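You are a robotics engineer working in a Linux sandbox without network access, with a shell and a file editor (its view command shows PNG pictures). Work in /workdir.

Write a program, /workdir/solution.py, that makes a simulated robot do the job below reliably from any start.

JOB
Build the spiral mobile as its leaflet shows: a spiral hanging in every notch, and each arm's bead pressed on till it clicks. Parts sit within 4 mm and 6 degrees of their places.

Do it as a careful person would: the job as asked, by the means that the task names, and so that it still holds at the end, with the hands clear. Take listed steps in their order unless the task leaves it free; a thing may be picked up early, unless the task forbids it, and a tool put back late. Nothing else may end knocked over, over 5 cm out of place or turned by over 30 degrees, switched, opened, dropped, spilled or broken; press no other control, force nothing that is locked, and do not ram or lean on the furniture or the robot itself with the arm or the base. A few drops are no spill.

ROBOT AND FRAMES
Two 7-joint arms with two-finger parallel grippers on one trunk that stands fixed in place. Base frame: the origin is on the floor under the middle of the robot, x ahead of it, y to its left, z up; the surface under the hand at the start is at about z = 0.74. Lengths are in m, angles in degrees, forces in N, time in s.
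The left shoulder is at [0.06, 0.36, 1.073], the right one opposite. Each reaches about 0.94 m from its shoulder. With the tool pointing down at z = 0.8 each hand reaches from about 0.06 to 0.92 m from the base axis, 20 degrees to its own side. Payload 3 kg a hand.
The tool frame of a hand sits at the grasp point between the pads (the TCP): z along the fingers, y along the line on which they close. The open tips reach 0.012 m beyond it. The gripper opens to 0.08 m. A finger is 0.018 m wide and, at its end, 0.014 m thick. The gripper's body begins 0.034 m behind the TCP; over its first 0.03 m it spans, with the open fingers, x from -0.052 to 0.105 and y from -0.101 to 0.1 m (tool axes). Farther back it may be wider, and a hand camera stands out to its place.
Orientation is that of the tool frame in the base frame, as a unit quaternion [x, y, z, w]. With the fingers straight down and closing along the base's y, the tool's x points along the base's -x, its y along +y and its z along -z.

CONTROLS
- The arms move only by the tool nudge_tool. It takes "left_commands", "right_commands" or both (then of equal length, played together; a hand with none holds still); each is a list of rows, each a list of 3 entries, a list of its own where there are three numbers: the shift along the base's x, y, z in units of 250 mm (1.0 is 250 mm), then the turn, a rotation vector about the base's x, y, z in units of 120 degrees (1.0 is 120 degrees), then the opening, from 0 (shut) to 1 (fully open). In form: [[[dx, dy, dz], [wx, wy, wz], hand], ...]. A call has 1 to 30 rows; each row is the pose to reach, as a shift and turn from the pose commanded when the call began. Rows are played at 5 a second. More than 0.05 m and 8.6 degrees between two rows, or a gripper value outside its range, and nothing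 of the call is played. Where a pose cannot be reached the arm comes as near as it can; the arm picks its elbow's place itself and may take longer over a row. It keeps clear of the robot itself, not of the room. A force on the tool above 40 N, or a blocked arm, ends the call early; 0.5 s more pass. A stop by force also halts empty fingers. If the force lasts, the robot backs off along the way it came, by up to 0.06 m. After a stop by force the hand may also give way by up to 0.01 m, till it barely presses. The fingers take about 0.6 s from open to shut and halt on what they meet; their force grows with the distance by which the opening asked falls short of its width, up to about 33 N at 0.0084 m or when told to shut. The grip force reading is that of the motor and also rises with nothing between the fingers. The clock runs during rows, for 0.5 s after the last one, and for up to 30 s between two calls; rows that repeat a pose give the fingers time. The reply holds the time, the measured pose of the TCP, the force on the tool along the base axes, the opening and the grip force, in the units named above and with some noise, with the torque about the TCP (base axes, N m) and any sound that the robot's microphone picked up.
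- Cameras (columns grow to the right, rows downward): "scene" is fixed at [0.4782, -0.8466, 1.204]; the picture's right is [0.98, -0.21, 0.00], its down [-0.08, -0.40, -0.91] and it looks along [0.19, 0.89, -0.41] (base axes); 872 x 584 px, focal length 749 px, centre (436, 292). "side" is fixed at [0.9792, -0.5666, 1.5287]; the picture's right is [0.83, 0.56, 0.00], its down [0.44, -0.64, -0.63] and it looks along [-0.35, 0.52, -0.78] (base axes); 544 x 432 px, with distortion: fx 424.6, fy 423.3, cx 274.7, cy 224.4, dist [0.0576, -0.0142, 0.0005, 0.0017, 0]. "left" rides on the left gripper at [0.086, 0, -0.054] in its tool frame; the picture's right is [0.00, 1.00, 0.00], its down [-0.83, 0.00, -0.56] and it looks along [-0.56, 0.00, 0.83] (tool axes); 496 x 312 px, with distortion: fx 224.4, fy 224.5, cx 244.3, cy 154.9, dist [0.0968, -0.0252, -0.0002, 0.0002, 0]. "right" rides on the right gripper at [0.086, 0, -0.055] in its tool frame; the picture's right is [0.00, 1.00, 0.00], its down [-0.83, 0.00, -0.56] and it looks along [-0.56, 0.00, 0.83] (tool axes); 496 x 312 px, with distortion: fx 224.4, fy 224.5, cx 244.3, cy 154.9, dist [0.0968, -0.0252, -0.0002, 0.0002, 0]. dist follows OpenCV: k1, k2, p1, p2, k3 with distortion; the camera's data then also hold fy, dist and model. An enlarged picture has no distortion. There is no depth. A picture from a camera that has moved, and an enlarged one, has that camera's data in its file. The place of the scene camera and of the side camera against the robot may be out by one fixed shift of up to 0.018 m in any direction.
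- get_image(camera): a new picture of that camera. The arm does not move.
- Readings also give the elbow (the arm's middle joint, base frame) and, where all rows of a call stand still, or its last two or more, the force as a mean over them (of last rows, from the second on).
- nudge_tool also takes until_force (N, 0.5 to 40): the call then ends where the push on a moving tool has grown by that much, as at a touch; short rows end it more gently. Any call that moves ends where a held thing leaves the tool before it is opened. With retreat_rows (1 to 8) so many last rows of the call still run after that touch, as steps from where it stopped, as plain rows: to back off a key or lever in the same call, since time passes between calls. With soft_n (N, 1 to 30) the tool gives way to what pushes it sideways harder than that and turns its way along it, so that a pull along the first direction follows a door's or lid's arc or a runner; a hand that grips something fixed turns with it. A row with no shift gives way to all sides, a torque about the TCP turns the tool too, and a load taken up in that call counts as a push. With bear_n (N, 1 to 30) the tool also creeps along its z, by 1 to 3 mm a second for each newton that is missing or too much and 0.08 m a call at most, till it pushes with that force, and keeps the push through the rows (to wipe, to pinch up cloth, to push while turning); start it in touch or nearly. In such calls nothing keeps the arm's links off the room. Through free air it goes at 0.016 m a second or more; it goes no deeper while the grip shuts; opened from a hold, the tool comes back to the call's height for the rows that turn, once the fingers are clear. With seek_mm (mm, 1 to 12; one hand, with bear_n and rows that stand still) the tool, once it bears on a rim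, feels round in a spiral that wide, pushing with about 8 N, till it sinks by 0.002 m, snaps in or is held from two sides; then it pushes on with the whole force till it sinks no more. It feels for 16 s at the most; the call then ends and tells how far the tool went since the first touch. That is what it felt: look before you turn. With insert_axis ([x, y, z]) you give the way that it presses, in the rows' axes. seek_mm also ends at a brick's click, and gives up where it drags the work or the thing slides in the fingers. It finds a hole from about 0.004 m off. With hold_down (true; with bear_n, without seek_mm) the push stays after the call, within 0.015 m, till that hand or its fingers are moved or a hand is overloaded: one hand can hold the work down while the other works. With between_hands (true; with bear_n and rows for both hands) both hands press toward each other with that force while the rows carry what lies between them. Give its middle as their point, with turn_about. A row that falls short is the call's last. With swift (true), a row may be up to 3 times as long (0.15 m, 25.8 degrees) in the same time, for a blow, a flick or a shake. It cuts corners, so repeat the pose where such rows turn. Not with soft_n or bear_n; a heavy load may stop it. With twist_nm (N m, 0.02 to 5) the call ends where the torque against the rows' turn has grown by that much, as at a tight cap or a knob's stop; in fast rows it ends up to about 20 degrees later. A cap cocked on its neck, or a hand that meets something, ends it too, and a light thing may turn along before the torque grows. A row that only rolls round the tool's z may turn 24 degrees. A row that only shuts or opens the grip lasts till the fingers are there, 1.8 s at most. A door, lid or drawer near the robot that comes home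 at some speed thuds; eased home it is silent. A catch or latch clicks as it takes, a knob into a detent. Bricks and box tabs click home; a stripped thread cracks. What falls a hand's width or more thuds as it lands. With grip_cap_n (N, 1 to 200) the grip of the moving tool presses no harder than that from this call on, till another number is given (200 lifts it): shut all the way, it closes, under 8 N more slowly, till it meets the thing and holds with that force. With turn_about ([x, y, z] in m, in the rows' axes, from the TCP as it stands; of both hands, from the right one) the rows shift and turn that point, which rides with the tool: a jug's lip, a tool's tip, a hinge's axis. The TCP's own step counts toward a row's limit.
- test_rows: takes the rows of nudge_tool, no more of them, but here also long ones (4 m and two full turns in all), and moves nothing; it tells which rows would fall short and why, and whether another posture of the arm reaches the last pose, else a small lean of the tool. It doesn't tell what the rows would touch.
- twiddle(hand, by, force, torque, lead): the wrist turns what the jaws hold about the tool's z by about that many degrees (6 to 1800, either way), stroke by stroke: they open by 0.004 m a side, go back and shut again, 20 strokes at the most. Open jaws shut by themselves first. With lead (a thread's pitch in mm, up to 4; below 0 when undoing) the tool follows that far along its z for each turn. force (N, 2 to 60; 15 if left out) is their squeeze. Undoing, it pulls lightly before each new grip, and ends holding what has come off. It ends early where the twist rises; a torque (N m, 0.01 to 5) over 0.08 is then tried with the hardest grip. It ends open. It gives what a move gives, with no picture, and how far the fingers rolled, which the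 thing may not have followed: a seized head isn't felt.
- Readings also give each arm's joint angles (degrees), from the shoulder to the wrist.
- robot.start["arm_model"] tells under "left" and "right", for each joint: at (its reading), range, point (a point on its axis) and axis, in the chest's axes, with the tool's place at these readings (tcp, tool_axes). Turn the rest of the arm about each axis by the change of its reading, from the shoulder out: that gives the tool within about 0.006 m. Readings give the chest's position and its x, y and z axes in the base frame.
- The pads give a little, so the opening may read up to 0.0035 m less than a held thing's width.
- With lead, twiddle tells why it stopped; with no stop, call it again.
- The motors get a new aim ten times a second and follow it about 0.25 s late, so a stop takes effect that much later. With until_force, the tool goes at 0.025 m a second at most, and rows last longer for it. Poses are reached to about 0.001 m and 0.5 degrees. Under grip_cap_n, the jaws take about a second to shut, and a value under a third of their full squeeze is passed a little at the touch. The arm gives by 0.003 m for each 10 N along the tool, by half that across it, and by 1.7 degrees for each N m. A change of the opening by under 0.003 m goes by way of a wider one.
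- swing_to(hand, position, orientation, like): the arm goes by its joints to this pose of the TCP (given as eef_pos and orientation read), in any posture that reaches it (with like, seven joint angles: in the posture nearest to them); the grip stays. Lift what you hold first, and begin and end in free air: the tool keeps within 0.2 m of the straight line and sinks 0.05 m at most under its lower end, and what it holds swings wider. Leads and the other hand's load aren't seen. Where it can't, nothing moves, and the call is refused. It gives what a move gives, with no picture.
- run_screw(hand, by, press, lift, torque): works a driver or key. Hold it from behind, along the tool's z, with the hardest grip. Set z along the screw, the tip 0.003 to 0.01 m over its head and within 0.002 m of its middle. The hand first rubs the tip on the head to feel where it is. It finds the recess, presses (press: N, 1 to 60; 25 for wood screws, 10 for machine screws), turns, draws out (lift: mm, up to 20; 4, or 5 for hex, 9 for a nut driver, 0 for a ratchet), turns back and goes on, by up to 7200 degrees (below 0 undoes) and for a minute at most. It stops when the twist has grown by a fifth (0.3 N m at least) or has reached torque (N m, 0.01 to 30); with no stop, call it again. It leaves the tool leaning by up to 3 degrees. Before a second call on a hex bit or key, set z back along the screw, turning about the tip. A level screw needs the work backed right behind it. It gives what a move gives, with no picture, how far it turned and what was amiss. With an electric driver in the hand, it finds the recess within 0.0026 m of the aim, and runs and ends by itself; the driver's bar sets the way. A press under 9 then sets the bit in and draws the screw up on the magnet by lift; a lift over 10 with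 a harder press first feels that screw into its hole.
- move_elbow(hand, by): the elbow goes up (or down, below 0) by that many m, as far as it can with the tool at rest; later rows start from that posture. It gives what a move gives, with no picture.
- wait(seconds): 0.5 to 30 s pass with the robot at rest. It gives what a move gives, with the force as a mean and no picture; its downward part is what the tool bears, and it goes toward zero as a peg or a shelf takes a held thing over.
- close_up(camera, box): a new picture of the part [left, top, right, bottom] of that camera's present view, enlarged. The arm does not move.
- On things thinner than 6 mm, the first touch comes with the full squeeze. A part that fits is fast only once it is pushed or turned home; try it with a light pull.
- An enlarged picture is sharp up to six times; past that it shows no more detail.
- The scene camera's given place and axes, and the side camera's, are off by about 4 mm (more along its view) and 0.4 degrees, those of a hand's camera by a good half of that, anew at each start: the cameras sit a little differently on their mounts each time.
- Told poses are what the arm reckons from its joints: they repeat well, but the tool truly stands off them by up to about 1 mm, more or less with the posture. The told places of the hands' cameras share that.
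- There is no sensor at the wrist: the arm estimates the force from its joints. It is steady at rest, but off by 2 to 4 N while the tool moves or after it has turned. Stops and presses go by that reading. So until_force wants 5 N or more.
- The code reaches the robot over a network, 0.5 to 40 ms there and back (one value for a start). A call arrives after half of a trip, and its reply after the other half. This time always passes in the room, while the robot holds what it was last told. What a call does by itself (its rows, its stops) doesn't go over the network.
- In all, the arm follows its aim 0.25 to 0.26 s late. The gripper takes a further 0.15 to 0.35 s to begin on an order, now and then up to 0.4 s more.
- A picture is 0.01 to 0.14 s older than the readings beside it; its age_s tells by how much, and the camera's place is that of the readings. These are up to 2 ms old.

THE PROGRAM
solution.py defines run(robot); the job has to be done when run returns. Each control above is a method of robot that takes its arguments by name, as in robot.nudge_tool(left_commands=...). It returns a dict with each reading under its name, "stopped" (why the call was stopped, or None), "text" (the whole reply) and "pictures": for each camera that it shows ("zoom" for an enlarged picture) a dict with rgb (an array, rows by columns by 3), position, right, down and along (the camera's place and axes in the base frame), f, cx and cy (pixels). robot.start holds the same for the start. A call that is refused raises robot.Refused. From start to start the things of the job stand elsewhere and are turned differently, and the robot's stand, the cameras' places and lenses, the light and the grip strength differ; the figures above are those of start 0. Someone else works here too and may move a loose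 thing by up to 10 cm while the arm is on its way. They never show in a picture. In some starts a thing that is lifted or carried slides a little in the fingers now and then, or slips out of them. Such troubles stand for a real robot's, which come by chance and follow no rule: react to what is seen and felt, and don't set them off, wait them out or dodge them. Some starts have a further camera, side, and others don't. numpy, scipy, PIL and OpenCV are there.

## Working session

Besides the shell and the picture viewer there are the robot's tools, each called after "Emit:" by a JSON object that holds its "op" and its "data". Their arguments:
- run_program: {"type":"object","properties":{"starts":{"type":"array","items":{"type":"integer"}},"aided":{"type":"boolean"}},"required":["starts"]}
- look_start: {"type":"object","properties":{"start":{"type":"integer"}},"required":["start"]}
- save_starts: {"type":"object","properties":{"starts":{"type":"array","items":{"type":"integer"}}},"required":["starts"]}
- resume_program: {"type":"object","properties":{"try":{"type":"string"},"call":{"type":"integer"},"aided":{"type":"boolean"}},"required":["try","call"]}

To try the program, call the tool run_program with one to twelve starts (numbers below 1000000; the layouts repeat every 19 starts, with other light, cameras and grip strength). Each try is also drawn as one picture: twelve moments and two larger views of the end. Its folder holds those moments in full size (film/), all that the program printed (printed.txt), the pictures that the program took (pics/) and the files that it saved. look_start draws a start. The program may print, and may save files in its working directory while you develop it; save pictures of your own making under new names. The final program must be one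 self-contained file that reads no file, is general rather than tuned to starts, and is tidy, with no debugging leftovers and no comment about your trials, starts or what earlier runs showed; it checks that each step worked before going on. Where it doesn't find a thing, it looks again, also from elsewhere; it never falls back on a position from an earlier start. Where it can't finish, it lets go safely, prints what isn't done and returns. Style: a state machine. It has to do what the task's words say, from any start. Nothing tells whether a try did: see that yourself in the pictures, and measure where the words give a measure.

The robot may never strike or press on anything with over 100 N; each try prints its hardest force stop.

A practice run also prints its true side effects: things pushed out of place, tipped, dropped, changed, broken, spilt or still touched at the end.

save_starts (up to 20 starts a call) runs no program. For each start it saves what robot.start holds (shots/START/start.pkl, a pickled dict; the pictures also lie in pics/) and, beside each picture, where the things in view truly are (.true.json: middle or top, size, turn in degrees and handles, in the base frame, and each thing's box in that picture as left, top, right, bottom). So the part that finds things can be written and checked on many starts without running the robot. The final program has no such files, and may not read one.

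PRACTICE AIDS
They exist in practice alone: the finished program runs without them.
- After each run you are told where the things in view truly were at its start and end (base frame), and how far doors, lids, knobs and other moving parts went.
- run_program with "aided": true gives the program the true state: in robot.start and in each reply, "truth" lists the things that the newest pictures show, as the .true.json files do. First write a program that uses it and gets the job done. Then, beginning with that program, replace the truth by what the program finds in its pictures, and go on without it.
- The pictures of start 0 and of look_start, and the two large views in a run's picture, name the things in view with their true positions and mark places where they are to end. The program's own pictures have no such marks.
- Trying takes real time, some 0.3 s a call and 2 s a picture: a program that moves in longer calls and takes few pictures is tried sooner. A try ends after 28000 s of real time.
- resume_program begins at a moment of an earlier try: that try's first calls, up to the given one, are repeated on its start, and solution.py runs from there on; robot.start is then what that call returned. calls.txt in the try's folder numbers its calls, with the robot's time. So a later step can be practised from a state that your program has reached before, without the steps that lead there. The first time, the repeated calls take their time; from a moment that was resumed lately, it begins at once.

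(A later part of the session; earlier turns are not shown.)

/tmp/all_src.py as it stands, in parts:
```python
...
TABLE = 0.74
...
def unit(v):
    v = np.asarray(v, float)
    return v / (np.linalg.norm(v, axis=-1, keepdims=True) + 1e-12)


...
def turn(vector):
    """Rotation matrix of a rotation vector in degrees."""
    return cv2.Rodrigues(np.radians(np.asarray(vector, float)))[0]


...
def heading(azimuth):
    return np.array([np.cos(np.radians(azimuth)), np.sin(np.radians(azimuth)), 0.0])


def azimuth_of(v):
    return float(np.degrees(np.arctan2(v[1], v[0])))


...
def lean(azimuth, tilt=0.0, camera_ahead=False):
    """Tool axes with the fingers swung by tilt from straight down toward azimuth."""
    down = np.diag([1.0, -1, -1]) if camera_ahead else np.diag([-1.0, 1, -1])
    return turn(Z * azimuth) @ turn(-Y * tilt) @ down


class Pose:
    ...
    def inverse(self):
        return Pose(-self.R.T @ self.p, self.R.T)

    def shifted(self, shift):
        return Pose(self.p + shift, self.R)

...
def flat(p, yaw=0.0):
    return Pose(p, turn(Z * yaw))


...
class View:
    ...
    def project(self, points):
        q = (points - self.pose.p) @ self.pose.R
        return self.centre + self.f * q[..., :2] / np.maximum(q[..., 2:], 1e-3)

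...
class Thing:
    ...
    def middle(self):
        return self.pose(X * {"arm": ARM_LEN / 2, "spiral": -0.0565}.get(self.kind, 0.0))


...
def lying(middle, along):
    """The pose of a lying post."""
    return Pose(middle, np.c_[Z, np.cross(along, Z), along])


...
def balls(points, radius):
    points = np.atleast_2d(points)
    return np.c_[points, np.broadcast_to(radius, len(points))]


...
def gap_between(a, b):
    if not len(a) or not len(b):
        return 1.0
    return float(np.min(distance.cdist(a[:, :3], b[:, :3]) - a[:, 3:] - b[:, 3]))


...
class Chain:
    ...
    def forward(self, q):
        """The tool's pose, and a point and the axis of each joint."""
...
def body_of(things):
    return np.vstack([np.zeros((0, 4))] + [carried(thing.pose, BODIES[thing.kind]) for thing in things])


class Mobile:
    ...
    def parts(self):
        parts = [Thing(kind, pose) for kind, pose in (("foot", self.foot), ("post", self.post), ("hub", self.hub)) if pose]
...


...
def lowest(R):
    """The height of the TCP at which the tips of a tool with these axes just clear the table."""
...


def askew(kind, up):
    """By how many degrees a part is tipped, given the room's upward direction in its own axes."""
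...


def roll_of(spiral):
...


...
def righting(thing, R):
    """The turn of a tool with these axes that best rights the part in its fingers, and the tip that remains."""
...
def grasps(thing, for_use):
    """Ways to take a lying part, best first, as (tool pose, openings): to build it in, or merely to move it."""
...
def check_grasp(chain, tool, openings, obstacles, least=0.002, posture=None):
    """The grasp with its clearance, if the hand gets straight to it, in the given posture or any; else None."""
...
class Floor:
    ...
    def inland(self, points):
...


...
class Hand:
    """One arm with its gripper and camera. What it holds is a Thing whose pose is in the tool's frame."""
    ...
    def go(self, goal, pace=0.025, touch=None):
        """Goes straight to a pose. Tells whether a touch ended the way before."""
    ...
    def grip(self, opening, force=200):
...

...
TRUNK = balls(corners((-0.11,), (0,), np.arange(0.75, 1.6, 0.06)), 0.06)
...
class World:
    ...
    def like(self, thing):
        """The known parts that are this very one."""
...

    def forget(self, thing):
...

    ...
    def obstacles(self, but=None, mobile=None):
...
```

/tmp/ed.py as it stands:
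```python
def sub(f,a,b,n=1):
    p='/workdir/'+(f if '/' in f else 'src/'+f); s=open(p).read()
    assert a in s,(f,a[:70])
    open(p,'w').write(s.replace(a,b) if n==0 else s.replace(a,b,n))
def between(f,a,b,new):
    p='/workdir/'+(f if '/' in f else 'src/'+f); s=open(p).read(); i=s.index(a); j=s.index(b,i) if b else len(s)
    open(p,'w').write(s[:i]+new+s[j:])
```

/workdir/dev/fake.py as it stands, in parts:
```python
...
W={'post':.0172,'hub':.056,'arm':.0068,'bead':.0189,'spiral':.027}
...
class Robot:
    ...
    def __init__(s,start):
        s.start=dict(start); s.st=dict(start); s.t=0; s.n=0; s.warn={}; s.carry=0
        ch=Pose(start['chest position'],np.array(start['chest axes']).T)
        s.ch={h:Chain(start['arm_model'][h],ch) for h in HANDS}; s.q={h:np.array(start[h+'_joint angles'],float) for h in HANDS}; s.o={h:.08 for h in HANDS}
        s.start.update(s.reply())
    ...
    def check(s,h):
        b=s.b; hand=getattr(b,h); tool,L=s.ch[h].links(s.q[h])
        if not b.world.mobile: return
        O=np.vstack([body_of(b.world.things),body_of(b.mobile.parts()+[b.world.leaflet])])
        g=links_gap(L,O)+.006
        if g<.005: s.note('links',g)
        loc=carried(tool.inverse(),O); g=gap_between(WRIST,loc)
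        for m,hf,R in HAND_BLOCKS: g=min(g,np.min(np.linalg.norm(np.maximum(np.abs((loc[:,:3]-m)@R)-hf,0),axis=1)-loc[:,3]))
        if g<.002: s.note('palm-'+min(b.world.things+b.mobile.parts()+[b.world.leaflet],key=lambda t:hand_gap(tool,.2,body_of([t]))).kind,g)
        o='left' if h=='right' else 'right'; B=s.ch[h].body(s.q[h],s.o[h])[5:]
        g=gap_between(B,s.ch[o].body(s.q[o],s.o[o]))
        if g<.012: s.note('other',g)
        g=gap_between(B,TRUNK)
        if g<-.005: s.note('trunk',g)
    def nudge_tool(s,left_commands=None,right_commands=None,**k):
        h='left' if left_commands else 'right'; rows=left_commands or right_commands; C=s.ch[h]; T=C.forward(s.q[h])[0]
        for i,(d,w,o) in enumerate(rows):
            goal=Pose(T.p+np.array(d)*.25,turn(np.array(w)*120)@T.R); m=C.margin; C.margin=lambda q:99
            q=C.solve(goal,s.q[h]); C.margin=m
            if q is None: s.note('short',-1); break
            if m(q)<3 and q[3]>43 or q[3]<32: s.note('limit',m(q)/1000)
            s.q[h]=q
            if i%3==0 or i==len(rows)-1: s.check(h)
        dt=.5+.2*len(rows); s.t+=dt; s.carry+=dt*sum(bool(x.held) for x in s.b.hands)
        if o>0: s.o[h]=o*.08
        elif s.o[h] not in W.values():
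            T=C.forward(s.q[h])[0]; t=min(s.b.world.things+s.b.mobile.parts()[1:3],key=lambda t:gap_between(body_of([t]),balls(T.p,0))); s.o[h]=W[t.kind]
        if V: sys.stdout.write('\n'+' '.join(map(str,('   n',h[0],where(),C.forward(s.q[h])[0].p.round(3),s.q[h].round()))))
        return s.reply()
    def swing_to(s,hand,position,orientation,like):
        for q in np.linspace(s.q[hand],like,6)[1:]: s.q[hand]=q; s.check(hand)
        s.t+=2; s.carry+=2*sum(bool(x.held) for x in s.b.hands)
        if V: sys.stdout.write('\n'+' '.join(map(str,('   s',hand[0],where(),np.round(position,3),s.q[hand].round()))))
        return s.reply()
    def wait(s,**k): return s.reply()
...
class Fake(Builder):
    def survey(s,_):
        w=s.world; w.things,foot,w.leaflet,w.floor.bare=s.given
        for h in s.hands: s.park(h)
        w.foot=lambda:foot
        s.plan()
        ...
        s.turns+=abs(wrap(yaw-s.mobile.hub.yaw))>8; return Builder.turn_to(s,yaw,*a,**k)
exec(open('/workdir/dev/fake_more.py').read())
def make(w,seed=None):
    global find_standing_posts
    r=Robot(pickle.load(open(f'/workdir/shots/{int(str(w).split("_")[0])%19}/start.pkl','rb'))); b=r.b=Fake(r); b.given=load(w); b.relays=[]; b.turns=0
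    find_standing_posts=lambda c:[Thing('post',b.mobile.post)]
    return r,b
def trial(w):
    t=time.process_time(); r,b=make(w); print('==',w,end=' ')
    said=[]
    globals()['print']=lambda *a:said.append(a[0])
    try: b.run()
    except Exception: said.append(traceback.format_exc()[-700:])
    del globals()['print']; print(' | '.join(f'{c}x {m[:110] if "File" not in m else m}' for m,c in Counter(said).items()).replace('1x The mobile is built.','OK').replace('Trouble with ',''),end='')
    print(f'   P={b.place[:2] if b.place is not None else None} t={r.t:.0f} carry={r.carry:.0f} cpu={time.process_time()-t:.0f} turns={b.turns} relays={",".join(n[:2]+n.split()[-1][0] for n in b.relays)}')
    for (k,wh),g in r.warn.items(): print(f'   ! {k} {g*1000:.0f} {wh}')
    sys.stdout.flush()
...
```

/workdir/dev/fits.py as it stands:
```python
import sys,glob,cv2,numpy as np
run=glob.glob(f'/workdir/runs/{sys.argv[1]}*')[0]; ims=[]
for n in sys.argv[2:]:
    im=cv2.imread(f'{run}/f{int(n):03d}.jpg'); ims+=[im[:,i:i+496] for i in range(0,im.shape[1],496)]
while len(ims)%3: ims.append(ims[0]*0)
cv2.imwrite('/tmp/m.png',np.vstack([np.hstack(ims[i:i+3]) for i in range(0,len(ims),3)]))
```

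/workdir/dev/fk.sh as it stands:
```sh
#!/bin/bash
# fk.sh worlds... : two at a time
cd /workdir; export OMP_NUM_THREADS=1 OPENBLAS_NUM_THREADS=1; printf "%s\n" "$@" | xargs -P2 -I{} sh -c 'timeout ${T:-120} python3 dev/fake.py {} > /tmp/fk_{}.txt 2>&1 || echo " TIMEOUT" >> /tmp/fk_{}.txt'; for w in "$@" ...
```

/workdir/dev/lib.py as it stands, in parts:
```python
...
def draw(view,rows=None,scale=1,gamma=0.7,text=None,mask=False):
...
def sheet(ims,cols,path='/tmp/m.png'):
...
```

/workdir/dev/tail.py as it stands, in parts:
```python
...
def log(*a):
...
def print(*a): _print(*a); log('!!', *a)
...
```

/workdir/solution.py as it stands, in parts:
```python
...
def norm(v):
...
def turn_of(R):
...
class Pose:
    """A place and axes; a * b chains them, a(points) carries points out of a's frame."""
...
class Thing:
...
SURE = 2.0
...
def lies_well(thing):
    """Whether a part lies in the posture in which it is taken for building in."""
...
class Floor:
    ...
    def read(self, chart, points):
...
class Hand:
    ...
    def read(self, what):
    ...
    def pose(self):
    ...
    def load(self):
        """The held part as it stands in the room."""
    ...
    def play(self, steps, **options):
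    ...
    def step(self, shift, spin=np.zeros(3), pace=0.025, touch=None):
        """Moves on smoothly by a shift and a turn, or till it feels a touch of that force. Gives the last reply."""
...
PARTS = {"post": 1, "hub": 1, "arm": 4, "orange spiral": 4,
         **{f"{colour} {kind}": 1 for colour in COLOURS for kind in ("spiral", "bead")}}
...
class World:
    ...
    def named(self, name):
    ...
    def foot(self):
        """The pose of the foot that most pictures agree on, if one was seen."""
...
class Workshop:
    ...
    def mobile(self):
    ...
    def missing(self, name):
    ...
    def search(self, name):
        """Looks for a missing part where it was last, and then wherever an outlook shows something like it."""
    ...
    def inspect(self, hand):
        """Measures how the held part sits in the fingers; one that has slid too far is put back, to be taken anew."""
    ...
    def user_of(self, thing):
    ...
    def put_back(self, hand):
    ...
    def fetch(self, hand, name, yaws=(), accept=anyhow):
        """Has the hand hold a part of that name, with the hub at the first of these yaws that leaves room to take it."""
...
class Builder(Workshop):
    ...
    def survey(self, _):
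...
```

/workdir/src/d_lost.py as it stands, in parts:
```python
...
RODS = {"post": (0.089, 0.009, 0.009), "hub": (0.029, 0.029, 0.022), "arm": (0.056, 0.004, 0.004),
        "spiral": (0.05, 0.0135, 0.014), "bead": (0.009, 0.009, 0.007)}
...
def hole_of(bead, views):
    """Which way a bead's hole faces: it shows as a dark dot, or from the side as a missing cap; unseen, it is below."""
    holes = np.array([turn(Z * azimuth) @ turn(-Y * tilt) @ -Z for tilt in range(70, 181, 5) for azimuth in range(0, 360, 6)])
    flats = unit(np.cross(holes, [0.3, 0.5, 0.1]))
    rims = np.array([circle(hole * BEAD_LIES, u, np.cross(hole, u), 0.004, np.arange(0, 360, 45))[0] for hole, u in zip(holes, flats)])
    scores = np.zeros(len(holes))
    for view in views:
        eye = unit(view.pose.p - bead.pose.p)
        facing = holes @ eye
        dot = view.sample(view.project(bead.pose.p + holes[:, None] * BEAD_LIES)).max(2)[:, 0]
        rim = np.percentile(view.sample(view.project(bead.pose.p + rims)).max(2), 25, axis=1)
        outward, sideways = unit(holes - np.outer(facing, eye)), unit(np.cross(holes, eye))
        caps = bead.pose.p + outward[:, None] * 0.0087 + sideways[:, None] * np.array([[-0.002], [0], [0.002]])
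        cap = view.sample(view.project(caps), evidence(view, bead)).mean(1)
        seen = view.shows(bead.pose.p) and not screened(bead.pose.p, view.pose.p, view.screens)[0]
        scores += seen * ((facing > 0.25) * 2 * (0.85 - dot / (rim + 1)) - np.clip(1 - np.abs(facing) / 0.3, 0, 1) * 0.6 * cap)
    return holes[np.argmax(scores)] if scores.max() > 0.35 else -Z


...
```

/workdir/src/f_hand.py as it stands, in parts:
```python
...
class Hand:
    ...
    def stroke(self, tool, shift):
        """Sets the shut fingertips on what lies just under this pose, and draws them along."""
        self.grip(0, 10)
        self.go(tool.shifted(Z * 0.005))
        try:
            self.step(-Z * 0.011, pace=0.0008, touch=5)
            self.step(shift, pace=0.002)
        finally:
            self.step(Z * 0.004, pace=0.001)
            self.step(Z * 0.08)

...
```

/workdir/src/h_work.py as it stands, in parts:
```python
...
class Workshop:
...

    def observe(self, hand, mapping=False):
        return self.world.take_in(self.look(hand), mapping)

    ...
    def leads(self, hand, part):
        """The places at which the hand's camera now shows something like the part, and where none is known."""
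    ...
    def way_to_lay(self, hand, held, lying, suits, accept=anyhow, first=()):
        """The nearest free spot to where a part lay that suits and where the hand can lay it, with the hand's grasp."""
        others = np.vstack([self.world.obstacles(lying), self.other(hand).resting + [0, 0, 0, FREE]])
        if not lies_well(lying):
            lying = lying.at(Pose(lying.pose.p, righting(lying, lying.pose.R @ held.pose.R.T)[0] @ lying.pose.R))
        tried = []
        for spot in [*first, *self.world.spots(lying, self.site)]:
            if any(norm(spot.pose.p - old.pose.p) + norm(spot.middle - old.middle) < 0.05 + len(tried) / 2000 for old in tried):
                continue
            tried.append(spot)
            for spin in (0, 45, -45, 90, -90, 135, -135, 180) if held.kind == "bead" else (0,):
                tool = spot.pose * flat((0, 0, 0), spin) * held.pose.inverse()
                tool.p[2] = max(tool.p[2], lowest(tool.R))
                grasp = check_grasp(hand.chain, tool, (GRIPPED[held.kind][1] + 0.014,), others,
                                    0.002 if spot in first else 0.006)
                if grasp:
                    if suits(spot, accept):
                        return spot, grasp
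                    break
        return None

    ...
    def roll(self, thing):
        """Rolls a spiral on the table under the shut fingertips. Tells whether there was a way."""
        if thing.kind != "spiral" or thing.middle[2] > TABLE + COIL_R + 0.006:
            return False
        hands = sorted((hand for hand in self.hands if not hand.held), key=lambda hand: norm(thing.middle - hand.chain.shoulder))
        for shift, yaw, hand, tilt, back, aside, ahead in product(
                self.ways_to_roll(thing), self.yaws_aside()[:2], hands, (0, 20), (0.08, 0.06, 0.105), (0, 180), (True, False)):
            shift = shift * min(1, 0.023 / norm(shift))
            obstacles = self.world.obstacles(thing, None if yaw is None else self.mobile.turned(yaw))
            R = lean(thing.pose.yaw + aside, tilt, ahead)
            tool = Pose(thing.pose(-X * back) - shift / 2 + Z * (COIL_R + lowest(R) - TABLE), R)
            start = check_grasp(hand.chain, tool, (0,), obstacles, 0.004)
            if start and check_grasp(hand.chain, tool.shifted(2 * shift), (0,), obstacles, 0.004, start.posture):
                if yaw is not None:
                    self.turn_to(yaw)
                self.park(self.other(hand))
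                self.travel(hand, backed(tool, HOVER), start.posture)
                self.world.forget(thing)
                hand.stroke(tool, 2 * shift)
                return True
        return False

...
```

```bash
cd /workdir; cat > dev/exp_rec.py <<'E'

def _get(b, hand, name, accept=anyhow, target=None):
    for attempt in range(14):
        try:
            for n in PARTS:
                if b.missing(n) and not any(h.held for h in b.hands) and attempt < 8: b.search(n)
            if target:   # only the fallen one may be chosen
                sure = [t for t in b.world.named(name) if t.merit >= SURE]
                if sure:
                    one = min(sure, key=lambda t: norm(t.middle - b.world.last_seen.get('x', target[0])) - (not lies_well(t)))
                    b.find = lambda n: [one]
            with suppress(Detour):
                b.fetch(hand, name, (), accept); return attempt
        except Trouble as e: log('!! trouble', e)
        finally: b.__dict__.pop('find', None)
def _run0(robot):
    b = Builder(robot); b.survey(None); w = b.world; rng = np.random.default_rng(int(b.mobile.foot.p[0] * 1e4)); b.place = b.mobile.foot.p
    for i, (name, h, spin) in enumerate(PLAN):
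        try:
            hand = b.user_of(Thing(name.split()[-1], Pose()))
            if not hand.held: _get(b, hand, name)
            if not hand.held: log('DROP skip', name); continue
            if h: hand.step(Z * h)
            hand.step(np.zeros(3), hand.pose.R @ np.array(spin, float))
            at = hand.load.middle; w.last_seen[name] = at; hand.aim = hand.read('opening') + 0.014; hand.held = None
            hand.play([(Z * 0.006 * k, rng.normal(0, 1, 3)) for k in range(1, 5)]); robot.wait(seconds=2)
            log('DROP', i, name, h, at); t0 = b.left.link.reading['time']
            n = _get(b, hand, name, target=[at])
            log('DROP result', i, name, 'attempts', n, 'time', round(b.left.link.reading['time'] - t0))
            if hand.held:
                hand.step(Z * 0.04); b.inspect(hand); log('DROP held', np.round(hand.held.pose.p * 1000, 1), np.round(turn_of(hand.held.pose.R)))
                if i + 1 == len(PLAN) or PLAN[i + 1][0] != name: b.put_back(hand)
        except Trouble as e: log('DROP trouble', i, name, e)
E
cat src/*.py dev/tail.py dev/exp_rec.py > solution.py; echo "PLAN=[('green spiral',0.02,(35,0,0)),('green bead',0.0,(0,50,0)),('green bead',0.1,(0,0,0)),('arm',0.0,(0,0,20)),('orange spiral',0.1,(-30,0,0))]" >> solution.py; python3 -m py_compile solution.py
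```

```text
(no output)
```

Emit:
{"op": "run_program", "data": {"starts": [22,29], "aided": true}}

```text
start 22: the program ran to its end; ended at 539 s after 319 calls; force stops 0; side effects: none; picture: runs/032_start22/film.png
truly, at the start (base frame, m): mobile foot middle [0.632, 0.024, 0.755], turned 100.0 degrees; mobile post middle [0.651, -0.119, 0.749], turned -111.0 degrees; mobile hub middle [0.495, -0.155, 0.762], turned 123.0 degrees; mobile arm middle [0.685, -0.224, 0.76], turned -76.0 degrees; mobile spiral middle [0.498, 0.151, 0.754], turned -82.0 degrees; mobile spiral middle [0.711, 0.299, 0.754], turned -86.0 degrees; mobile arm middle [0.693, -0.259, 0.76], turned -76.0 degrees; mobile spiral middle [0.689, 0.234, 0.754], turned -83.0 degrees; mobile spiral middle [0.493, 0.24, 0.754], turned -98.0 degrees; mobile arm middle [0.702, -0.294, 0.76], turned -76.0 degrees; mobile spiral middle [0.506, 0.315, 0.754], turned -88.0 degrees; mobile spiral middle [0.689, 0.154, 0.754], turned -89.0 degrees; mobile arm middle [0.711, -0.329, 0.76], turned -76.0 degrees; mobile spiral middle [0.745, 0.376, 0.754], turned -74.0 degrees; mobile spiral middle [0.542, 0.405, 0.754], turned -66.0 degrees; end bead middle [0.776, -0.087, 0.749], turned -46.0 degrees
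truly, at the end (base frame, m): mobile foot middle [0.632, 0.024, 0.755], turned 100.0 degrees; mobile post middle [0.651, -0.119, 0.749], turned -111.0 degrees; mobile hub middle [0.495, -0.155, 0.762], turned 123.0 degrees; mobile arm middle [0.561, -0.3, 0.744], turned 82.0 degrees; mobile spiral middle [0.48, 0.16, 0.754], turned -123.0 degrees; mobile spiral middle [0.72, 0.3, 0.754], turned -77.0 degrees; mobile arm middle [0.782, -0.368, 0.744], turned 105.0 degrees; mobile spiral middle [0.689, 0.234, 0.754], turned -83.0 degrees; mobile spiral middle [0.493, 0.24, 0.754], turned -98.0 degrees; mobile arm middle [0.703, -0.291, 0.76], turned -76.0 degrees; mobile spiral middle [0.506, 0.315, 0.754], turned -88.0 degrees; mobile spiral middle [0.689, 0.154, 0.754], turned -89.0 degrees; mobile arm middle [0.712, -0.325, 0.76], turned -76.0 degrees; mobile spiral middle [0.745, 0.376, 0.754], turned -74.0 degrees; mobile spiral middle [0.542, 0.405, 0.754], turned -66.0 degrees; end bead middle [0.54, -0.219, 0.749], turned -175.0 degrees

start 29: the program ran to its end; ended at 597 s after 332 calls; force stops 0; side effects: none; picture: runs/032_start29/film.png
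truly, at the start (base frame, m): mobile foot middle [0.794, -0.049, 0.755], turned 84.0 degrees; mobile post middle [0.779, -0.169, 0.749], turned -78.0 degrees; mobile hub middle [0.658, -0.322, 0.762], turned 20.0 degrees; mobile arm middle [0.809, -0.25, 0.76], turned -105.0 degrees; mobile spiral middle [0.612, 0.126, 0.754], turned -97.0 degrees; mobile spiral middle [0.814, 0.247, 0.754], turned -85.0 degrees; mobile arm middle [0.8, -0.285, 0.76], turned -105.0 degrees; mobile spiral middle [0.799, 0.186, 0.754], turned -90.0 degrees; mobile spiral middle [0.605, 0.201, 0.754], turned -91.0 degrees; mobile arm middle [0.791, -0.32, 0.76], turned -105.0 degrees; mobile spiral middle [0.644, 0.263, 0.754], turned -88.0 degrees; mobile spiral middle [0.807, 0.132, 0.754], turned -88.0 degrees; mobile arm middle [0.782, -0.355, 0.76], turned -105.0 degrees; mobile spiral middle [0.824, 0.336, 0.754], turned -102.0 degrees; mobile spiral middle [0.646, 0.359, 0.754], turned -70.0 degrees; end bead middle [0.68, -0.249, 0.749], turned 130.0 degrees
truly, at the end (base frame, m): mobile foot middle [0.794, -0.049, 0.755], turned 84.0 degrees; mobile post middle [0.779, -0.169, 0.749], turned -78.0 degrees; mobile hub middle [0.658, -0.322, 0.762], turned 20.0 degrees; mobile arm middle [0.675, -0.244, 0.744], turned -146.0 degrees; mobile spiral middle [0.612, 0.126, 0.754], turned -97.0 degrees; mobile spiral middle [0.62, 0.059, 0.754], turned -110.0 degrees; mobile arm middle [0.8, -0.285, 0.76], turned -105.0 degrees; mobile spiral middle [0.78, 0.2, 0.754], turned -100.0 degrees; mobile spiral middle [0.605, 0.201, 0.754], turned -91.0 degrees; mobile arm middle [0.791, -0.32, 0.76], turned -105.0 degrees; mobile spiral middle [0.644, 0.263, 0.754], turned -88.0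 degrees; mobile spiral middle [0.809, 0.134, 0.754], turned -100.0 degrees; mobile arm middle [0.782, -0.355, 0.76], turned -105.0 degrees; mobile spiral middle [0.824, 0.336, 0.754], turned -102.0 degrees; mobile spiral middle [0.646, 0.359, 0.754], turned -70.0 degrees; end bead middle [0.602, -0.207, 0.749], turned 103.0 degrees
```

```bash
cd /workdir; for s in 22 29; do echo "-- $s"; grep -E "DROP|EXAM|!!|== (roll|relay|put_back)|Error|end real" runs/032_start$s/log.txt | cut -c1-190; done
```

```text
-- 22
DROP 0 green spiral 0.02 [0.7113 0.2986 0.8241]
   EXAM 2 green spiral views=3: [0.71  0.325 0.755] yaw=14 askew=2 roll=89 err=[ 1  0 -1] tilt=88
== roll ['green spiral'] real=52
   EXAM 3 green spiral views=3: [0.712 0.312 0.754] yaw=14 askew=1 roll=-44 err=[1 0 0] tilt=90
== roll ['green spiral'] real=74
   EXAM 4 green spiral views=3: [0.714 0.301 0.754] yaw=13 askew=0 roll=1 err=[0 1 0] tilt=90
DROP result 0 green spiral attempts 2 time 100
DROP held [44.1 -0.4 -0.2] [-179.    0.    0.]
== put_back ['left'] real=102
   EXAM 7 green spiral views=3: [0.72  0.3   0.755] yaw=13 askew=2 roll=1 err=[0 0 1] tilt=90
== relay ['green bead'] real=119
DROP 1 green bead 0.0 [ 0.5445 -0.2228  0.7999]
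   EXAM 10 green bead views=3: [ 0.545 -0.224  0.749] yaw=-180 askew=0 err=[ 1 -1 -2] tilt=47
DROP result 1 green bead attempts 0 time 46
DROP held [ 0.1 -0.4  3.5] [180.  -0.  -1.]
DROP 2 green bead 0.1 [ 0.5436 -0.2223  0.94  ]
   EXAM 13 green bead views=3: [ 0.553 -0.162  0.747] yaw=-180 askew=0 err=[ 0  0 -2] tilt=0
DROP result 2 green bead attempts 0 time 43
DROP held [ 1.7 -0.   7.2] [179.  -0. -12.]
== put_back ['left'] real=210
   EXAM 16 green bead views=3: [ 0.54  -0.219  0.748] yaw=-180 askew=0 err=[ 0  0 -1] tilt=0
DROP 3 arm 0.0 [ 0.6847 -0.2266  0.8098]
   EXAM 18 arm views=3: [ 0.693 -0.259  0.76 ] yaw=14 askew=0 err=[-1  0  0] tilt=90 | [ 0.697 -0.215  0.756] yaw=-8 askew=14 err=[ 0  1 -1] tilt=105 | [ 0.702 -0.294  0.759] yaw=14 askew=0 
== roll ['arm'] real=250
== relay ['arm'] real=250
DROP result 3 arm attempts 1 time 57
DROP held [ 49.1  -0.1 -11.5] [  -0. -165.    0.]
== put_back ['right'] real=275
   EXAM 22 arm views=3: [ 0.783 -0.368  0.743] yaw=15 askew=0 err=[ 1  0 -1] tilt=90 | [ 0.712 -0.325  0.759] yaw=14 askew=0 err=[ 0  0 -1] tilt=90 | [ 0.703 -0.29   0.758] yaw=14 askew=0 er
DROP 4 orange spiral 0.1 [0.4991 0.1519 0.9035]
   EXAM 24 orange spiral views=3: [0.504 0.136 0.753] yaw=-3 askew=0 roll=-0 err=[ 1  0 -1] tilt=90
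DROP result 4 orange spiral attempts 0 time 39
DROP held [44.7 -0.3 -0.7] [-180.    0.   -0.]
== put_back ['left'] real=327
end real 336 calls 314 cpu 40
-- 29
DROP 0 green spiral 0.02 [0.8125 0.2486 0.8225]
   EXAM 2 green spiral views=3: [0.816 0.262 0.753] yaw=9 askew=0 roll=-45 err=[ 0  1 -1] tilt=90
== roll ['green spiral'] real=51
   EXAM 3 green spiral views=3: [0.817 0.261 0.753] yaw=9 askew=0 roll=-45 err=[ 0  1 -1] tilt=90
== roll ['green spiral'] real=71
   EXAM 4 green spiral views=3: [0.817 0.259 0.754] yaw=10 askew=0 roll=-45 err=[0 1 0] tilt=90
== roll ['green spiral'] real=88
   EXAM 5 green spiral views=3: [0.819 0.246 0.755] yaw=10 askew=1 roll=-0 err=[0 0 1] tilt=90
DROP result 0 green spiral attempts 3 time 123
DROP held [45.3  0.4  1. ] [180.   1.   2.]
== put_back ['left'] real=116
   EXAM 8 green spiral views=3: [0.62  0.06  0.754] yaw=-19 askew=1 roll=-1 err=[0 1 0] tilt=90
== relay ['green bead'] real=140
DROP 1 green bead 0.0 [ 0.6251 -0.1809  0.7993]
   EXAM 11 green bead views=3: [ 0.601 -0.202  0.75 ] yaw=12 askew=150 err=[-1  0  1] tilt=143
== roll ['green bead'] real=189
== relay ['green bead'] real=189
   EXAM 13 green bead views=3: [ 0.604 -0.206  0.75 ] yaw=180 askew=125 err=[2 1 1] tilt=118
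== roll ['green bead'] real=232
== relay ['green bead'] real=232
== roll ['green bead'] real=234
!! trouble the green bead can't be got at
== roll ['green bead'] real=234
== relay ['green bead'] real=234
== roll ['green bead'] real=235
!! trouble the green bead can't be got at
== roll ['green bead'] real=235
== relay ['green bead'] real=235
== roll ['green bead'] real=236
!! trouble the green bead can't be got at
== roll ['green bead'] real=236
== relay ['green bead'] real=236
== roll ['green bead'] real=237
!! trouble the green bead can't be got at
== roll ['green bead'] real=237
== relay ['green bead'] real=237
== roll ['green bead'] real=238
!! trouble the green bead can't be got at
== roll ['green bead'] real=238
== relay ['green bead'] real=238
== roll ['green bead'] real=239
!! trouble the green bead can't be got at
== roll ['green bead'] real=239
== relay ['green bead'] real=239
== roll ['green bead'] real=240
!! trouble the green bead can't be got at
== roll ['green bead'] real=240
== relay ['green bead'] real=240
== roll ['green bead'] real=240
!! trouble the green bead can't be got at
== roll ['green bead'] real=240
== relay ['green bead'] real=240
== roll ['green bead'] real=241
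!! trouble the green bead can't be got at
== roll ['green bead'] real=241
== relay ['green bead'] real=241
== roll ['green bead'] real=242
!! trouble the green bead can't be got at
== roll ['green bead'] real=242
== relay ['green bead'] real=242
== roll ['green bead'] real=243
!! trouble the green bead can't be got at
== roll ['green bead'] real=243
== relay ['green bead'] real=243
== roll ['green bead'] real=243
!! trouble the green bead can't be got at
== roll ['green bead'] real=243
== relay ['green bead'] real=243
== roll ['green bead'] real=244
!! trouble the green bead can't be got at
DROP result 1 green bead attempts None time 92
== roll ['green bead'] real=244
== relay ['green bead'] real=244
== roll ['green bead'] real=245
!! trouble the green bead can't be got at
== roll ['green bead'] real=245
== relay ['green bead'] real=245
== roll ['green bead'] real=246
!! trouble the green bead can't be got at
== roll ['green bead'] real=246
== relay ['green bead'] real=246
== roll ['green bead'] real=246
!! trouble the green bead can't be got at
== roll ['green bead'] real=246
== relay ['green bead'] real=246
== roll ['green bead'] real=247
!! trouble the green bead can't be got at
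== roll ['green bead'] real=247
== relay ['green bead'] real=247
== roll ['green bead'] real=248
!! trouble the green bead can't be got at
== roll ['green bead'] real=248
== relay ['green bead'] real=248
== roll ['green bead'] real=249
!! trouble the green bead can't be got at
== roll ['green bead'] real=249
== relay ['green bead'] real=249
== roll ['green bead'] real=250
!! trouble the green bead can't be got at
== roll ['green bead'] real=250
== relay ['green bead'] real=250
== roll ['green bead'] real=251
!! trouble the green bead can't be got at
== roll ['green bead'] real=251
== relay ['green bead'] real=251
== roll ['green bead'] real=252
!! trouble the green bead can't be got at
== roll ['green bead'] real=252
== relay ['green bead'] real=252
== roll ['green bead'] real=253
!! trouble the green bead can't be got at
== roll ['green bead'] real=253
== relay ['green bead'] real=253
== roll ['green bead'] real=254
!! trouble the green bead can't be got at
== roll ['green bead'] real=254
== relay ['green bead'] real=254
== roll ['green bead'] real=254
!! trouble the green bead can't be got at
== roll ['green bead'] real=254
== relay ['green bead'] real=254
== roll ['green bead'] real=255
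!! trouble the green bead can't be got at
== roll ['green bead'] real=255
== relay ['green bead'] real=255
== roll ['green bead'] real=256
!! trouble the green bead can't be got at
DROP skip green bead
DROP 3 arm 0.0 [ 0.8084 -0.252   0.8091]
   EXAM 15 arm views=3: [ 0.824 -0.259  0.764] yaw=-25 askew=1 err=[0 1 1] tilt=91 | [ 0.791 -0.32   0.76 ] yaw=-15 askew=0 err=[0 0 0] tilt=90 | [ 0.801 -0.285  0.76 ] yaw=-15 askew=0 err=[
DROP result 3 arm attempts 0 time 34
DROP held [ 49.9  -0.  -10.4] [  -0. -166.   -0.]
== put_back ['right'] real=292
   EXAM 18 arm views=3: [ 0.676 -0.244  0.744] yaw=-55 askew=0 err=[1 0 0] tilt=90
DROP 4 orange spiral 0.1 [0.799  0.1865 0.9022]
   EXAM 20 orange spiral views=3: [0.799 0.174 0.757] yaw=-10 askew=4 roll=44 err=[0 0 3] tilt=90
== roll ['orange spiral'] real=338
   EXAM 21 orange spiral views=3: [0.798 0.174 0.754] yaw=-9 askew=0 roll=45 err=[-1  0  0] tilt=90
== roll ['orange spiral'] real=356
   EXAM 22 orange spiral views=3: [0.8   0.186 0.754] yaw=-9 askew=1 roll=0 err=[ 0 -1  0] tilt=90
DROP result 4 orange spiral attempts 2 time 94
DROP held [45.2  0.7 -0.1] [179.   1.   1.]
== put_back ['left'] real=381
end real 388 calls 328 cpu 71
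```

```bash
cd /workdir; for s in 22 29; do grep -E "stroke" runs/032_start$s/log.txt | grep -v "grip<" | sed -E 's/ q=\[[^]]*\]//; s/nudge //; s/<roll<free//; s/<fetch//' | cut -c1-150 | awk '{c++} c<=26'; echo; done | grep -v "go<stroke" | head -44; python3 dev/fits.py 032_start22 10 13 >/dev/null; cat > /tmp/t2.py <<'E'
__name__='x'
exec(open('/workdir/dev/tfall.py').read())
ims=[]
for f in ['032_start22/ex010','032_start22/ex013','032_start29/ex013']:
    d=pickle.load(open('/workdir/runs/'+f+'.pkl','rb')); c=[t for t in d['truth'] if 'bead' in t['name']][0]
    for v in map(unpack,d['views']):
        u=v.project(np.array(c['centre'])).astype(int); e=unit(v.pose.p-c['centre'])
        ims.append(cv2.resize(draw(v)[u[1]-40:u[1]+40,u[0]-40:u[0]+40],None,fx=2,fy=2,interpolation=cv2.INTER_CUBIC)); print(f,round(np.degrees(np.arccos(e[2]))),round(azimuth_of(e)),end=' | ')
sheet(ims,9)
E
python3 /tmp/t2.py
```

```text
[52] t=79 l step<stroke p=[0.6849, 0.3296, 0.7815] F=[-0.2, -0.5, 0.4] o=0.0 stopped in row 8 (left hand): the force on the tool changed by as much as
[53] t=84 l step<stroke p=[0.6952, 0.2872, 0.7815] F=[0.4, 1.0, -0.2] o=0.0  
[54] t=86 l step<stroke p=[0.6947, 0.2875, 0.7854] F=[-0.1, 0.2, 0.3] o=0.0  
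[55] t=87 l step<stroke p=[0.6948, 0.2872, 0.8655] F=[0.1, -0.2, -0.2] o=0.0  
[69] t=115 l step<stroke p=[0.6876, 0.3108, 0.7801] F=[0.2, -0.4, 0.3] o=0.0 stopped in row 11 (left hand): the force on the tool changed by as much a
[70] t=118 l step<stroke p=[0.6932, 0.2893, 0.7815] F=[-1.1, -0.6, 3.5] o=0.0  
[71] t=119 l step<stroke p=[0.6926, 0.2908, 0.7837] F=[-0.9, -0.1, -0.7] o=0.0  
[72] t=120 l step<stroke p=[0.6927, 0.2907, 0.8634] F=[0.3, -1.3, -2.0] o=0.0  

[53] t=80 l step<stroke p=[0.7919, 0.2631, 0.7799] F=[0.5, -0.3, 0.9] o=0.0 stopped in row 9 (left hand): the force on the tool changed by as much as 
[54] t=83 l step<stroke p=[0.7963, 0.2408, 0.7819] F=[-1.6, 1.0, 4.1] o=0.0  
[55] t=84 l step<stroke p=[0.7959, 0.2414, 0.7841] F=[-0.7, 0.4, -0.3] o=0.0  
[56] t=86 l step<stroke p=[0.7953, 0.2414, 0.8644] F=[-1.0, -0.3, -0.7] o=0.0  
[70] t=111 l step<stroke p=[0.7936, 0.2618, 0.7799] F=[0.8, 1.7, 1.4] o=0.0 stopped in row 11 (left hand): the force on the tool changed by as much as
[71] t=114 l step<stroke p=[0.7967, 0.2398, 0.7819] F=[-1.2, 0.8, 5.5] o=0.0  
[72] t=115 l step<stroke p=[0.7963, 0.24, 0.7833] F=[0.6, 0.6, 0.5] o=0.0  
[73] t=116 l step<stroke p=[0.7967, 0.2409, 0.8636] F=[-0.4, 1.0, 0.8] o=0.0  
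[87] t=142 l step<stroke p=[0.7939, 0.2601, 0.7799] F=[0.5, 0.7, -0.3] o=0.0 stopped in row 14 (left hand): the force on the tool changed by as much a
[88] t=145 l step<stroke p=[0.7971, 0.2369, 0.7809] F=[-0.1, -0.5, 2.1] o=0.0  
[89] t=146 l step<stroke p=[0.7974, 0.2378, 0.7837] F=[0.6, 0.3, -1.7] o=0.0  
[90] t=148 l step<stroke p=[0.7972, 0.2383, 0.8636] F=[0.2, 0.3, -1.2] o=0.0  
[283] t=524 l step<stroke p=[0.7746, 0.1726, 0.7808] F=[0.3, -0.3, 0.3] o=0.0  
[284] t=526 l step<stroke p=[0.7786, 0.1945, 0.7805] F=[-0.1, -0.2, 0.1] o=0.0  
[285] t=528 l step<stroke p=[0.7786, 0.1944, 0.7845] F=[0.1, -0.3, -0.7] o=0.0  
[286] t=529 l step<stroke p=[0.778, 0.1946, 0.8643] F=[-0.1, 0.6, -1.1] o=0.0  
[300] t=555 l step<stroke p=[0.7748, 0.1719, 0.78] F=[-0.1, 0.8, -0.3] o=0.0 stopped in row 12 (left hand): the force on the tool changed by as much a
[301] t=558 l step<stroke p=[0.7783, 0.1946, 0.7812] F=[-0.4, -0.4, 1.5] o=0.0  
[302] t=559 l step<stroke p=[0.7776, 0.1943, 0.7834] F=[-1.4, -0.9, -1.2] o=0.0  
[303] t=560 l step<stroke p=[0.7781, 0.1946, 0.8642] F=[-0.4, 0.4, -2.3] o=0.0  

032_start22/ex010 1 33 | 032_start22/ex010 33 0 | 032_start22/ex010 33 -180 | 032_start22/ex013 14 -98 | 032_start22/ex013 34 -26 | 032_start22/ex013 37 -157 | 032_start29/ex013 6 -144 | 032_start29/ex013 29 -6 | 032_start29/ex013 37 -175 | 
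```

View /tmp/m.png

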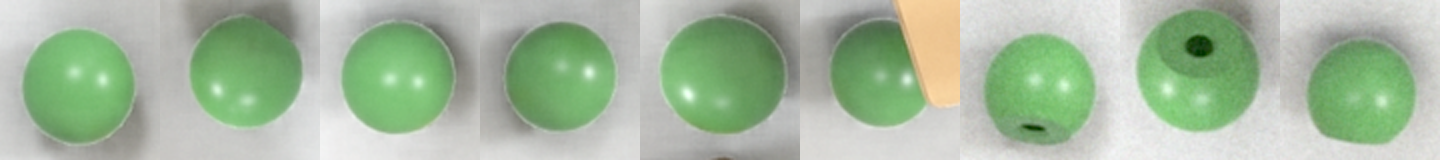

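```bash
cd /workdir; python3 - <<'E'
exec(open('/workdir/dev/ed.py').read())
sub('f_hand.py','''            self.step(-Z * 0.011, pace=0.0008, touch=5)
            self.step(shift, pace=0.002)
''','''            self.step(-Z * 0.014, pace=0.001, touch=5)
            self.step(-Z * 0.0012)
            self.step(shift, pace=0.002)
''')
sub('f_hand.py','self.step(Z * 0.004, pace=0.001)','self.step(Z * 0.006, pace=0.001)')
sub('h_work.py','shift = shift * min(1, 0.023 / norm(shift))','shift = unit(shift) * (min(norm(shift), 0.022) + 0.002)')
E
cp runs/032_start29/world.pkl dev/worlds/29_a.pkl; cat dev/fake_more.py | head -30; cat > /tmp/t3.py <<'E'
__name__='x'
exec(open('/workdir/dev/fake.py').read())
r,b=make('29_a'); b.survey(None); b.place=b.mobile.foot.p; w=b.world
old=w.named('green bead')[0]; w.forget(old)
t=Thing('bead',flat([.604,-.206,.75],180)*Pose(R=turn(-Y*125)),'green',SURE); w.things.append(t); print('hole',-t.pose.R[:,2])
for hand in b.hands:
    obs=w.obstacles(t)
    for tool,op in grasps(t,False)[:14]:
        g=check_grasp(hand.chain,tool,op,obs); print(hand.name,'az',round(azimuth_of(np.cross(Z,tool.R[:,1]))),'t',round(np.degrees(np.arcsin(tool.R[2,0]))),'left',round(righting(t,tool.R)[1]),g and round(g.gap,4))
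    for tilt in (54,50,45,40):
      for p in ([.6,-.2],[.6,0],[.6,.2]):
        out=[]
        for az in range(-135,181,45):
            R=lean(az,tilt,True); g=check_grasp(hand.chain,Pose([*p,lowest(R)],R),(.035,),TRUNK); out.append(g and round(g.gap*1000))
        if hand is b.right: print(tilt,p,out)
E
python3 /tmp/t3.py
```

```text
hole [-0.8192  0.      0.5736]
left az 0 t -15 left 56 None
left az 0 t -8 left 63 None
left az 0 t 0 left 71 0.0033
left az -30 t -15 left 63 None
left az 30 t -15 left 63 None
left az -30 t -8 left 69 None
left az 30 t -8 left 69 None
left az 0 t 0 left 71 0.0033
left az 30 t 0 left 76 0.0039
left az -30 t 0 left 76 0.0323
left az -30 t 0 left 76 0.0323
left az 30 t 0 left 76 0.0039
left az 60 t -15 left 80 0.0263
left az -60 t -15 left 80 None
right az 0 t -15 left 56 None
right az 0 t -8 left 63 None
right az 0 t 0 left 71 0.0033
right az -30 t -15 left 63 0.0226
right az 30 t -15 left 63 0.0055
right az -30 t -8 left 69 0.0251
right az 30 t -8 left 69 0.0058
right az 0 t 0 left 71 0.0033
right az 30 t 0 left 76 0.0039
right az -30 t 0 left 76 0.0323
right az -30 t 0 left 76 0.0323
right az 30 t 0 left 76 0.0039
right az 60 t -15 left 80 None
right az -60 t -15 left 80 None
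54 [0.6, -0.2] [None, 8, 8, 8, 8, 8, 8, None]
54 [0.6, 0] [None, None, 8, 8, 8, 8, 8, None]
54 [0.6, 0.2] [None, None, None, 8, None, 8, None, None]
50 [0.6, -0.2] [None, 14, 14, 14, 14, 14, 14, None]
50 [0.6, 0] [None, None, 14, 14, 14, 14, 14, None]
50 [0.6, 0.2] [None, None, None, 14, 14, 14, None, None]
45 [0.6, -0.2] [22, 22, 22, 22, 22, 22, 22, None]
45 [0.6, 0] [None, None, 22, 22, 22, 22, 22, None]
45 [0.6, 0.2] [None, None, None, 22, 22, 22, None, None]
40 [0.6, -0.2] [27, 27, 27, 27, 27, 27, 27, 27]
40 [0.6, 0] [None, 27, 27, 27, 27, 27, 27, None]
40 [0.6, 0.2] [None, None, None, 27, 27, 27, None, None]
```

```bash
cd /workdir; python3 - <<'E'
exec(open('/workdir/dev/ed.py').read())
sub('h_work.py','''                tool = spot.pose * flat((0, 0, 0), spin) * held.pose.inverse()
''','''                tool = Pose(spot.pose.p, turn(Z * spin) @ spot.pose.R) * held.pose.inverse()
''')
sub('d_lost.py','for tilt in range(70, 181, 5)','for tilt in range(45, 181, 5)')
sub('dev/fake.py','''        if o>0: s.o[h]=o*.08
        elif s.o[h] not in W.values():
            T=C.forward(s.q[h])[0]; t=min(s.b.world.things+s.b.mobile.parts()[1:3],key=lambda t:gap_between(body_of([t]),balls(T.p,0))); s.o[h]=W[t.kind]
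''','''        s.fingers(h,o)
''')
sub('dev/fake.py','''    def swing_to(s,hand''','''    def fingers(s,h,o):
        T=s.ch[h].forward(s.q[h])[0]; b=s.b
        if o>0:
            s.o[h]=o*.08
            if h in s.att:
                t=s.att.pop(h); t=t.at(T*t.pose)
                if t.middle[2]<.8: b.real.append(settle(t))
        elif h in s.att:
            s.left[h]-=1
            if s.left[h]<0 and T.p[2]>.79:
                t=s.att.pop(h); t=t.at(T*t.pose); b.real.append(fall(t,b,s.rng)); s.o[h]=0; r=b.real[-1]
                b.drops.append(f'{t.name[:2]}{t.kind[0]}@{r.middle[:2].round(2)}a{askew(r.kind,r.pose.R[2]):.0f}')
        elif s.o[h] not in list(W.values())+[0]:
            t=min(b.real+b.mobile.parts()[1:3],key=lambda t:gap_between(body_of([t]),balls(T.p,0))); g=gap_between(body_of([t]),balls(T.p,0))
            s.o[h]=W[t.kind] if g<.008 else 0
            if t in b.real and g<.008:
                b.real.remove(t); s.att[h]=t.at(T.inverse()*t.pose); s.left[h]=s.rng.choice([0,0,1,2,3,4,6]) if s.rng.random()<SLIP else 999
    def swing_to(s,hand''')
sub('dev/fake.py','s.warn={}; s.carry=0','s.warn={}; s.carry=0; s.att={}; s.left={}')
sub('dev/fake.py','O=np.vstack([body_of(b.world.things),','O=np.vstack([body_of(b.real),')
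sub('dev/fake.py',"min(b.world.things+b.mobile.parts()+[b.world.leaflet],key","min(b.real+b.mobile.parts()+[b.world.leaflet],key")
sub('dev/fake.py','''w.floor.bare=s.given
''','''w.floor.bare=s.given; s.real=list(w.things)
''')
sub('dev/fake.py','''    def observe(s''','''    def leads(s,hand,part): return [t.middle for t in s.real if t.name==part.name and not s.world.like(t)]
    def observe(s''')
sub('dev/fake.py','''    global find_standing_posts
''','''    global find_standing_posts,find_fallen
    w,_,seed=w.partition(':'); globals()['SLIP']=float(os.environ.get('SLIP',.25)) if seed else 0
''')
sub('dev/fake.py','''    return r,b
''','''    find_fallen=lambda views,part,possible:[Thing(t.kind,t.pose,t.colour,SURE) for t in b.real if t.name==part.name and possible(t.middle[None])[0]]
    r.rng=np.random.default_rng([int(seed or 0),int(w.split('_')[0])]); b.drops=[]
    return r,b
''')
sub('dev/fake.py','''for n in b.relays)}')''','''for n in b.relays)[:60]} drops={" ".join(b.drops)}')
    if 'The mobile is built.' not in said: pickle.dump(dict(things=[(t.kind,t.pose.p,t.pose.R,t.colour,t.merit) for t in b.world.things],place=b.place,mobile=(b.mobile.foot.p,b.mobile.post and 1,b.mobile.hub and b.mobile.hub.yaw,b.mobile.arms,b.mobile.spirals,b.mobile.beads),said=said),open(f'/tmp/end_{w}.pkl','wb'))''')
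open('/workdir/dev/fake_more.py','a').write('''
def settle(t):
    k=t.kind; m=t.middle; R=t.pose.R
    if k in('bead','hub'):
        a=askew(k,R[2]); h=azimuth_of(-R[:,2])
        if a<(55 if k=='bead' else 38): R=turn(Z*t.pose.yaw)
        elif k=='hub': R=turn(np.cross(R[:,2],Z)/max(norm(np.cross(R[:,2],Z)),1e-6)*(a-(90 if a<140 else 180)))@R
    elif k=='spiral': R=turn(Z*t.pose.yaw)@turn(X*45*round(roll_of(t)/45))
    elif k=='arm': R=turn(Z*t.pose.yaw)
    else: R=lying(m,unit(R[:,2]*[1,1,0])).R
    t=t.at(Pose(t.pose.p,R)); return t.at(t.pose.shifted(np.r_[m[:2],TABLE+RODS[k][2]]-t.middle))
def fall(t,b,rng):
    others=np.vstack([body_of(b.real),body_of(b.mobile.parts()+[b.world.leaflet])]); h=t.middle[2]-TABLE
    for n in range(3000):
        k=t.kind; yaw=azimuth_of(t.pose.R[:,2 if k=='post' else 0])+rng.normal(0,10+200*h+n/10); R=turn(Z*yaw)
        if k=='bead' and rng.random()<.4: R=turn(Z*rng.uniform(0,360))@turn(Y*rng.uniform(85,180))
        if k=='hub' and rng.random()<h*4: R=R@turn(Y*rng.choice([90,180]))
        if k=='spiral': R=R@turn(X*rng.choice([0,0,45,-45,90]))
        if k=='post': R=lying(t.middle,heading(yaw)).R
        u=t.at(Pose((0,0,0),R)); u=u.at(u.pose.shifted(np.r_[t.middle[:2]+rng.normal(0,.008+.17*h+n*5e-5,2),TABLE+RODS[k][2]]-u.middle)); B=body_of([u])
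        if gap_between(B,others)>-.001 and norm((u.middle-b.mobile.foot.p)[:2])>.07 and b.world.floor.inland(u.middle)[0]>.005: return u
    return u
def _stroke(hand,tool,shift):
    b=hand.link.robot.b; hand.grip(0.001); hand.go(tool); hand.step(shift); hand.step(Z*.08)
    t=min(b.real,key=lambda t:gap_between(body_of([t]),balls(tool.p,0))); n=round(norm(shift)/.0245); a=np.cross(Z,unit(shift))*45*n
    b.real.remove(t); b.real.append(t.at(Pose(t.pose.p+unit(shift)*.0116*n,turn(a)@t.pose.R)))
Hand.stroke=_stroke
Hand.press=lambda s,goal:s.step(goal-s.pose.p)
''')
E
T=250 dev/fk.sh 0:1 1:1 2:1 3:1 2>&1 | cut -c1-600
```

```text
== 0:1 1x the hub on the post: the hub slipped out of the right hand. | 1x the arms in the hub: the arm slipped out of the right hand. | 1x the inner spirals: the orange spiral slipped out of the left hand. | 1x the outer spirals: the yellow spiral slipped out of the left hand. | 1x the beads: the yellow bead slipped out of the left hand. | 2x the beads: the blue bead slipped out of the left hand. | 1x the beads: the
== 1:1 3x the arms in the hub: the arm slipped out of the right hand. | 1x the beads: the yellow bead slipped out of the left hand. | OK   P=[ 0.69 -0.13] t=1373 carry=516 cpu=70 turns=14 relays=ara,yeb,blb drops=ara@[ 0.61 -0.27]a0 ara@[ 0.67 -0.31]a0 ara@[ 0.71 -0.22]a0 yeb@[ 0.5  -0.29]a0
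== 2:1 3x the arms in the hub: the arm slipped out of the right hand. | 3x the inner spirals: the orange spiral slipped out of the left hand. | 1x the outer spirals: the blue spiral slipped out of the left hand. | 1x the outer spirals: the green spiral slipped out of the left hand. | 1x the outer spirals: the yellow spiral slipped out of the left hand. | 1x the beads: the green bead slipped out of the left hand. | OK
== 3:1 2x the arms in the hub: the arm slipped out of the right hand. | 2x the inner spirals: the orange spiral slipped out of the left hand. | 2x the outer spirals: the yellow spiral slipped out of the left hand. | OK   P=[ 0.67 -0.05] t=1426 carry=531 cpu=63 turns=15 relays=pub,grb,ara,ara,yes drops=ara@[ 0.71 -0.23]a0 ara@[ 0.78 -0.3 ]a0 ors@[ 0.49 -0.07]a0 ors@[ 0.44 -0.04]a0 yes@[0.46 0.03]a0 yes@[0.46 0.06]a0
```

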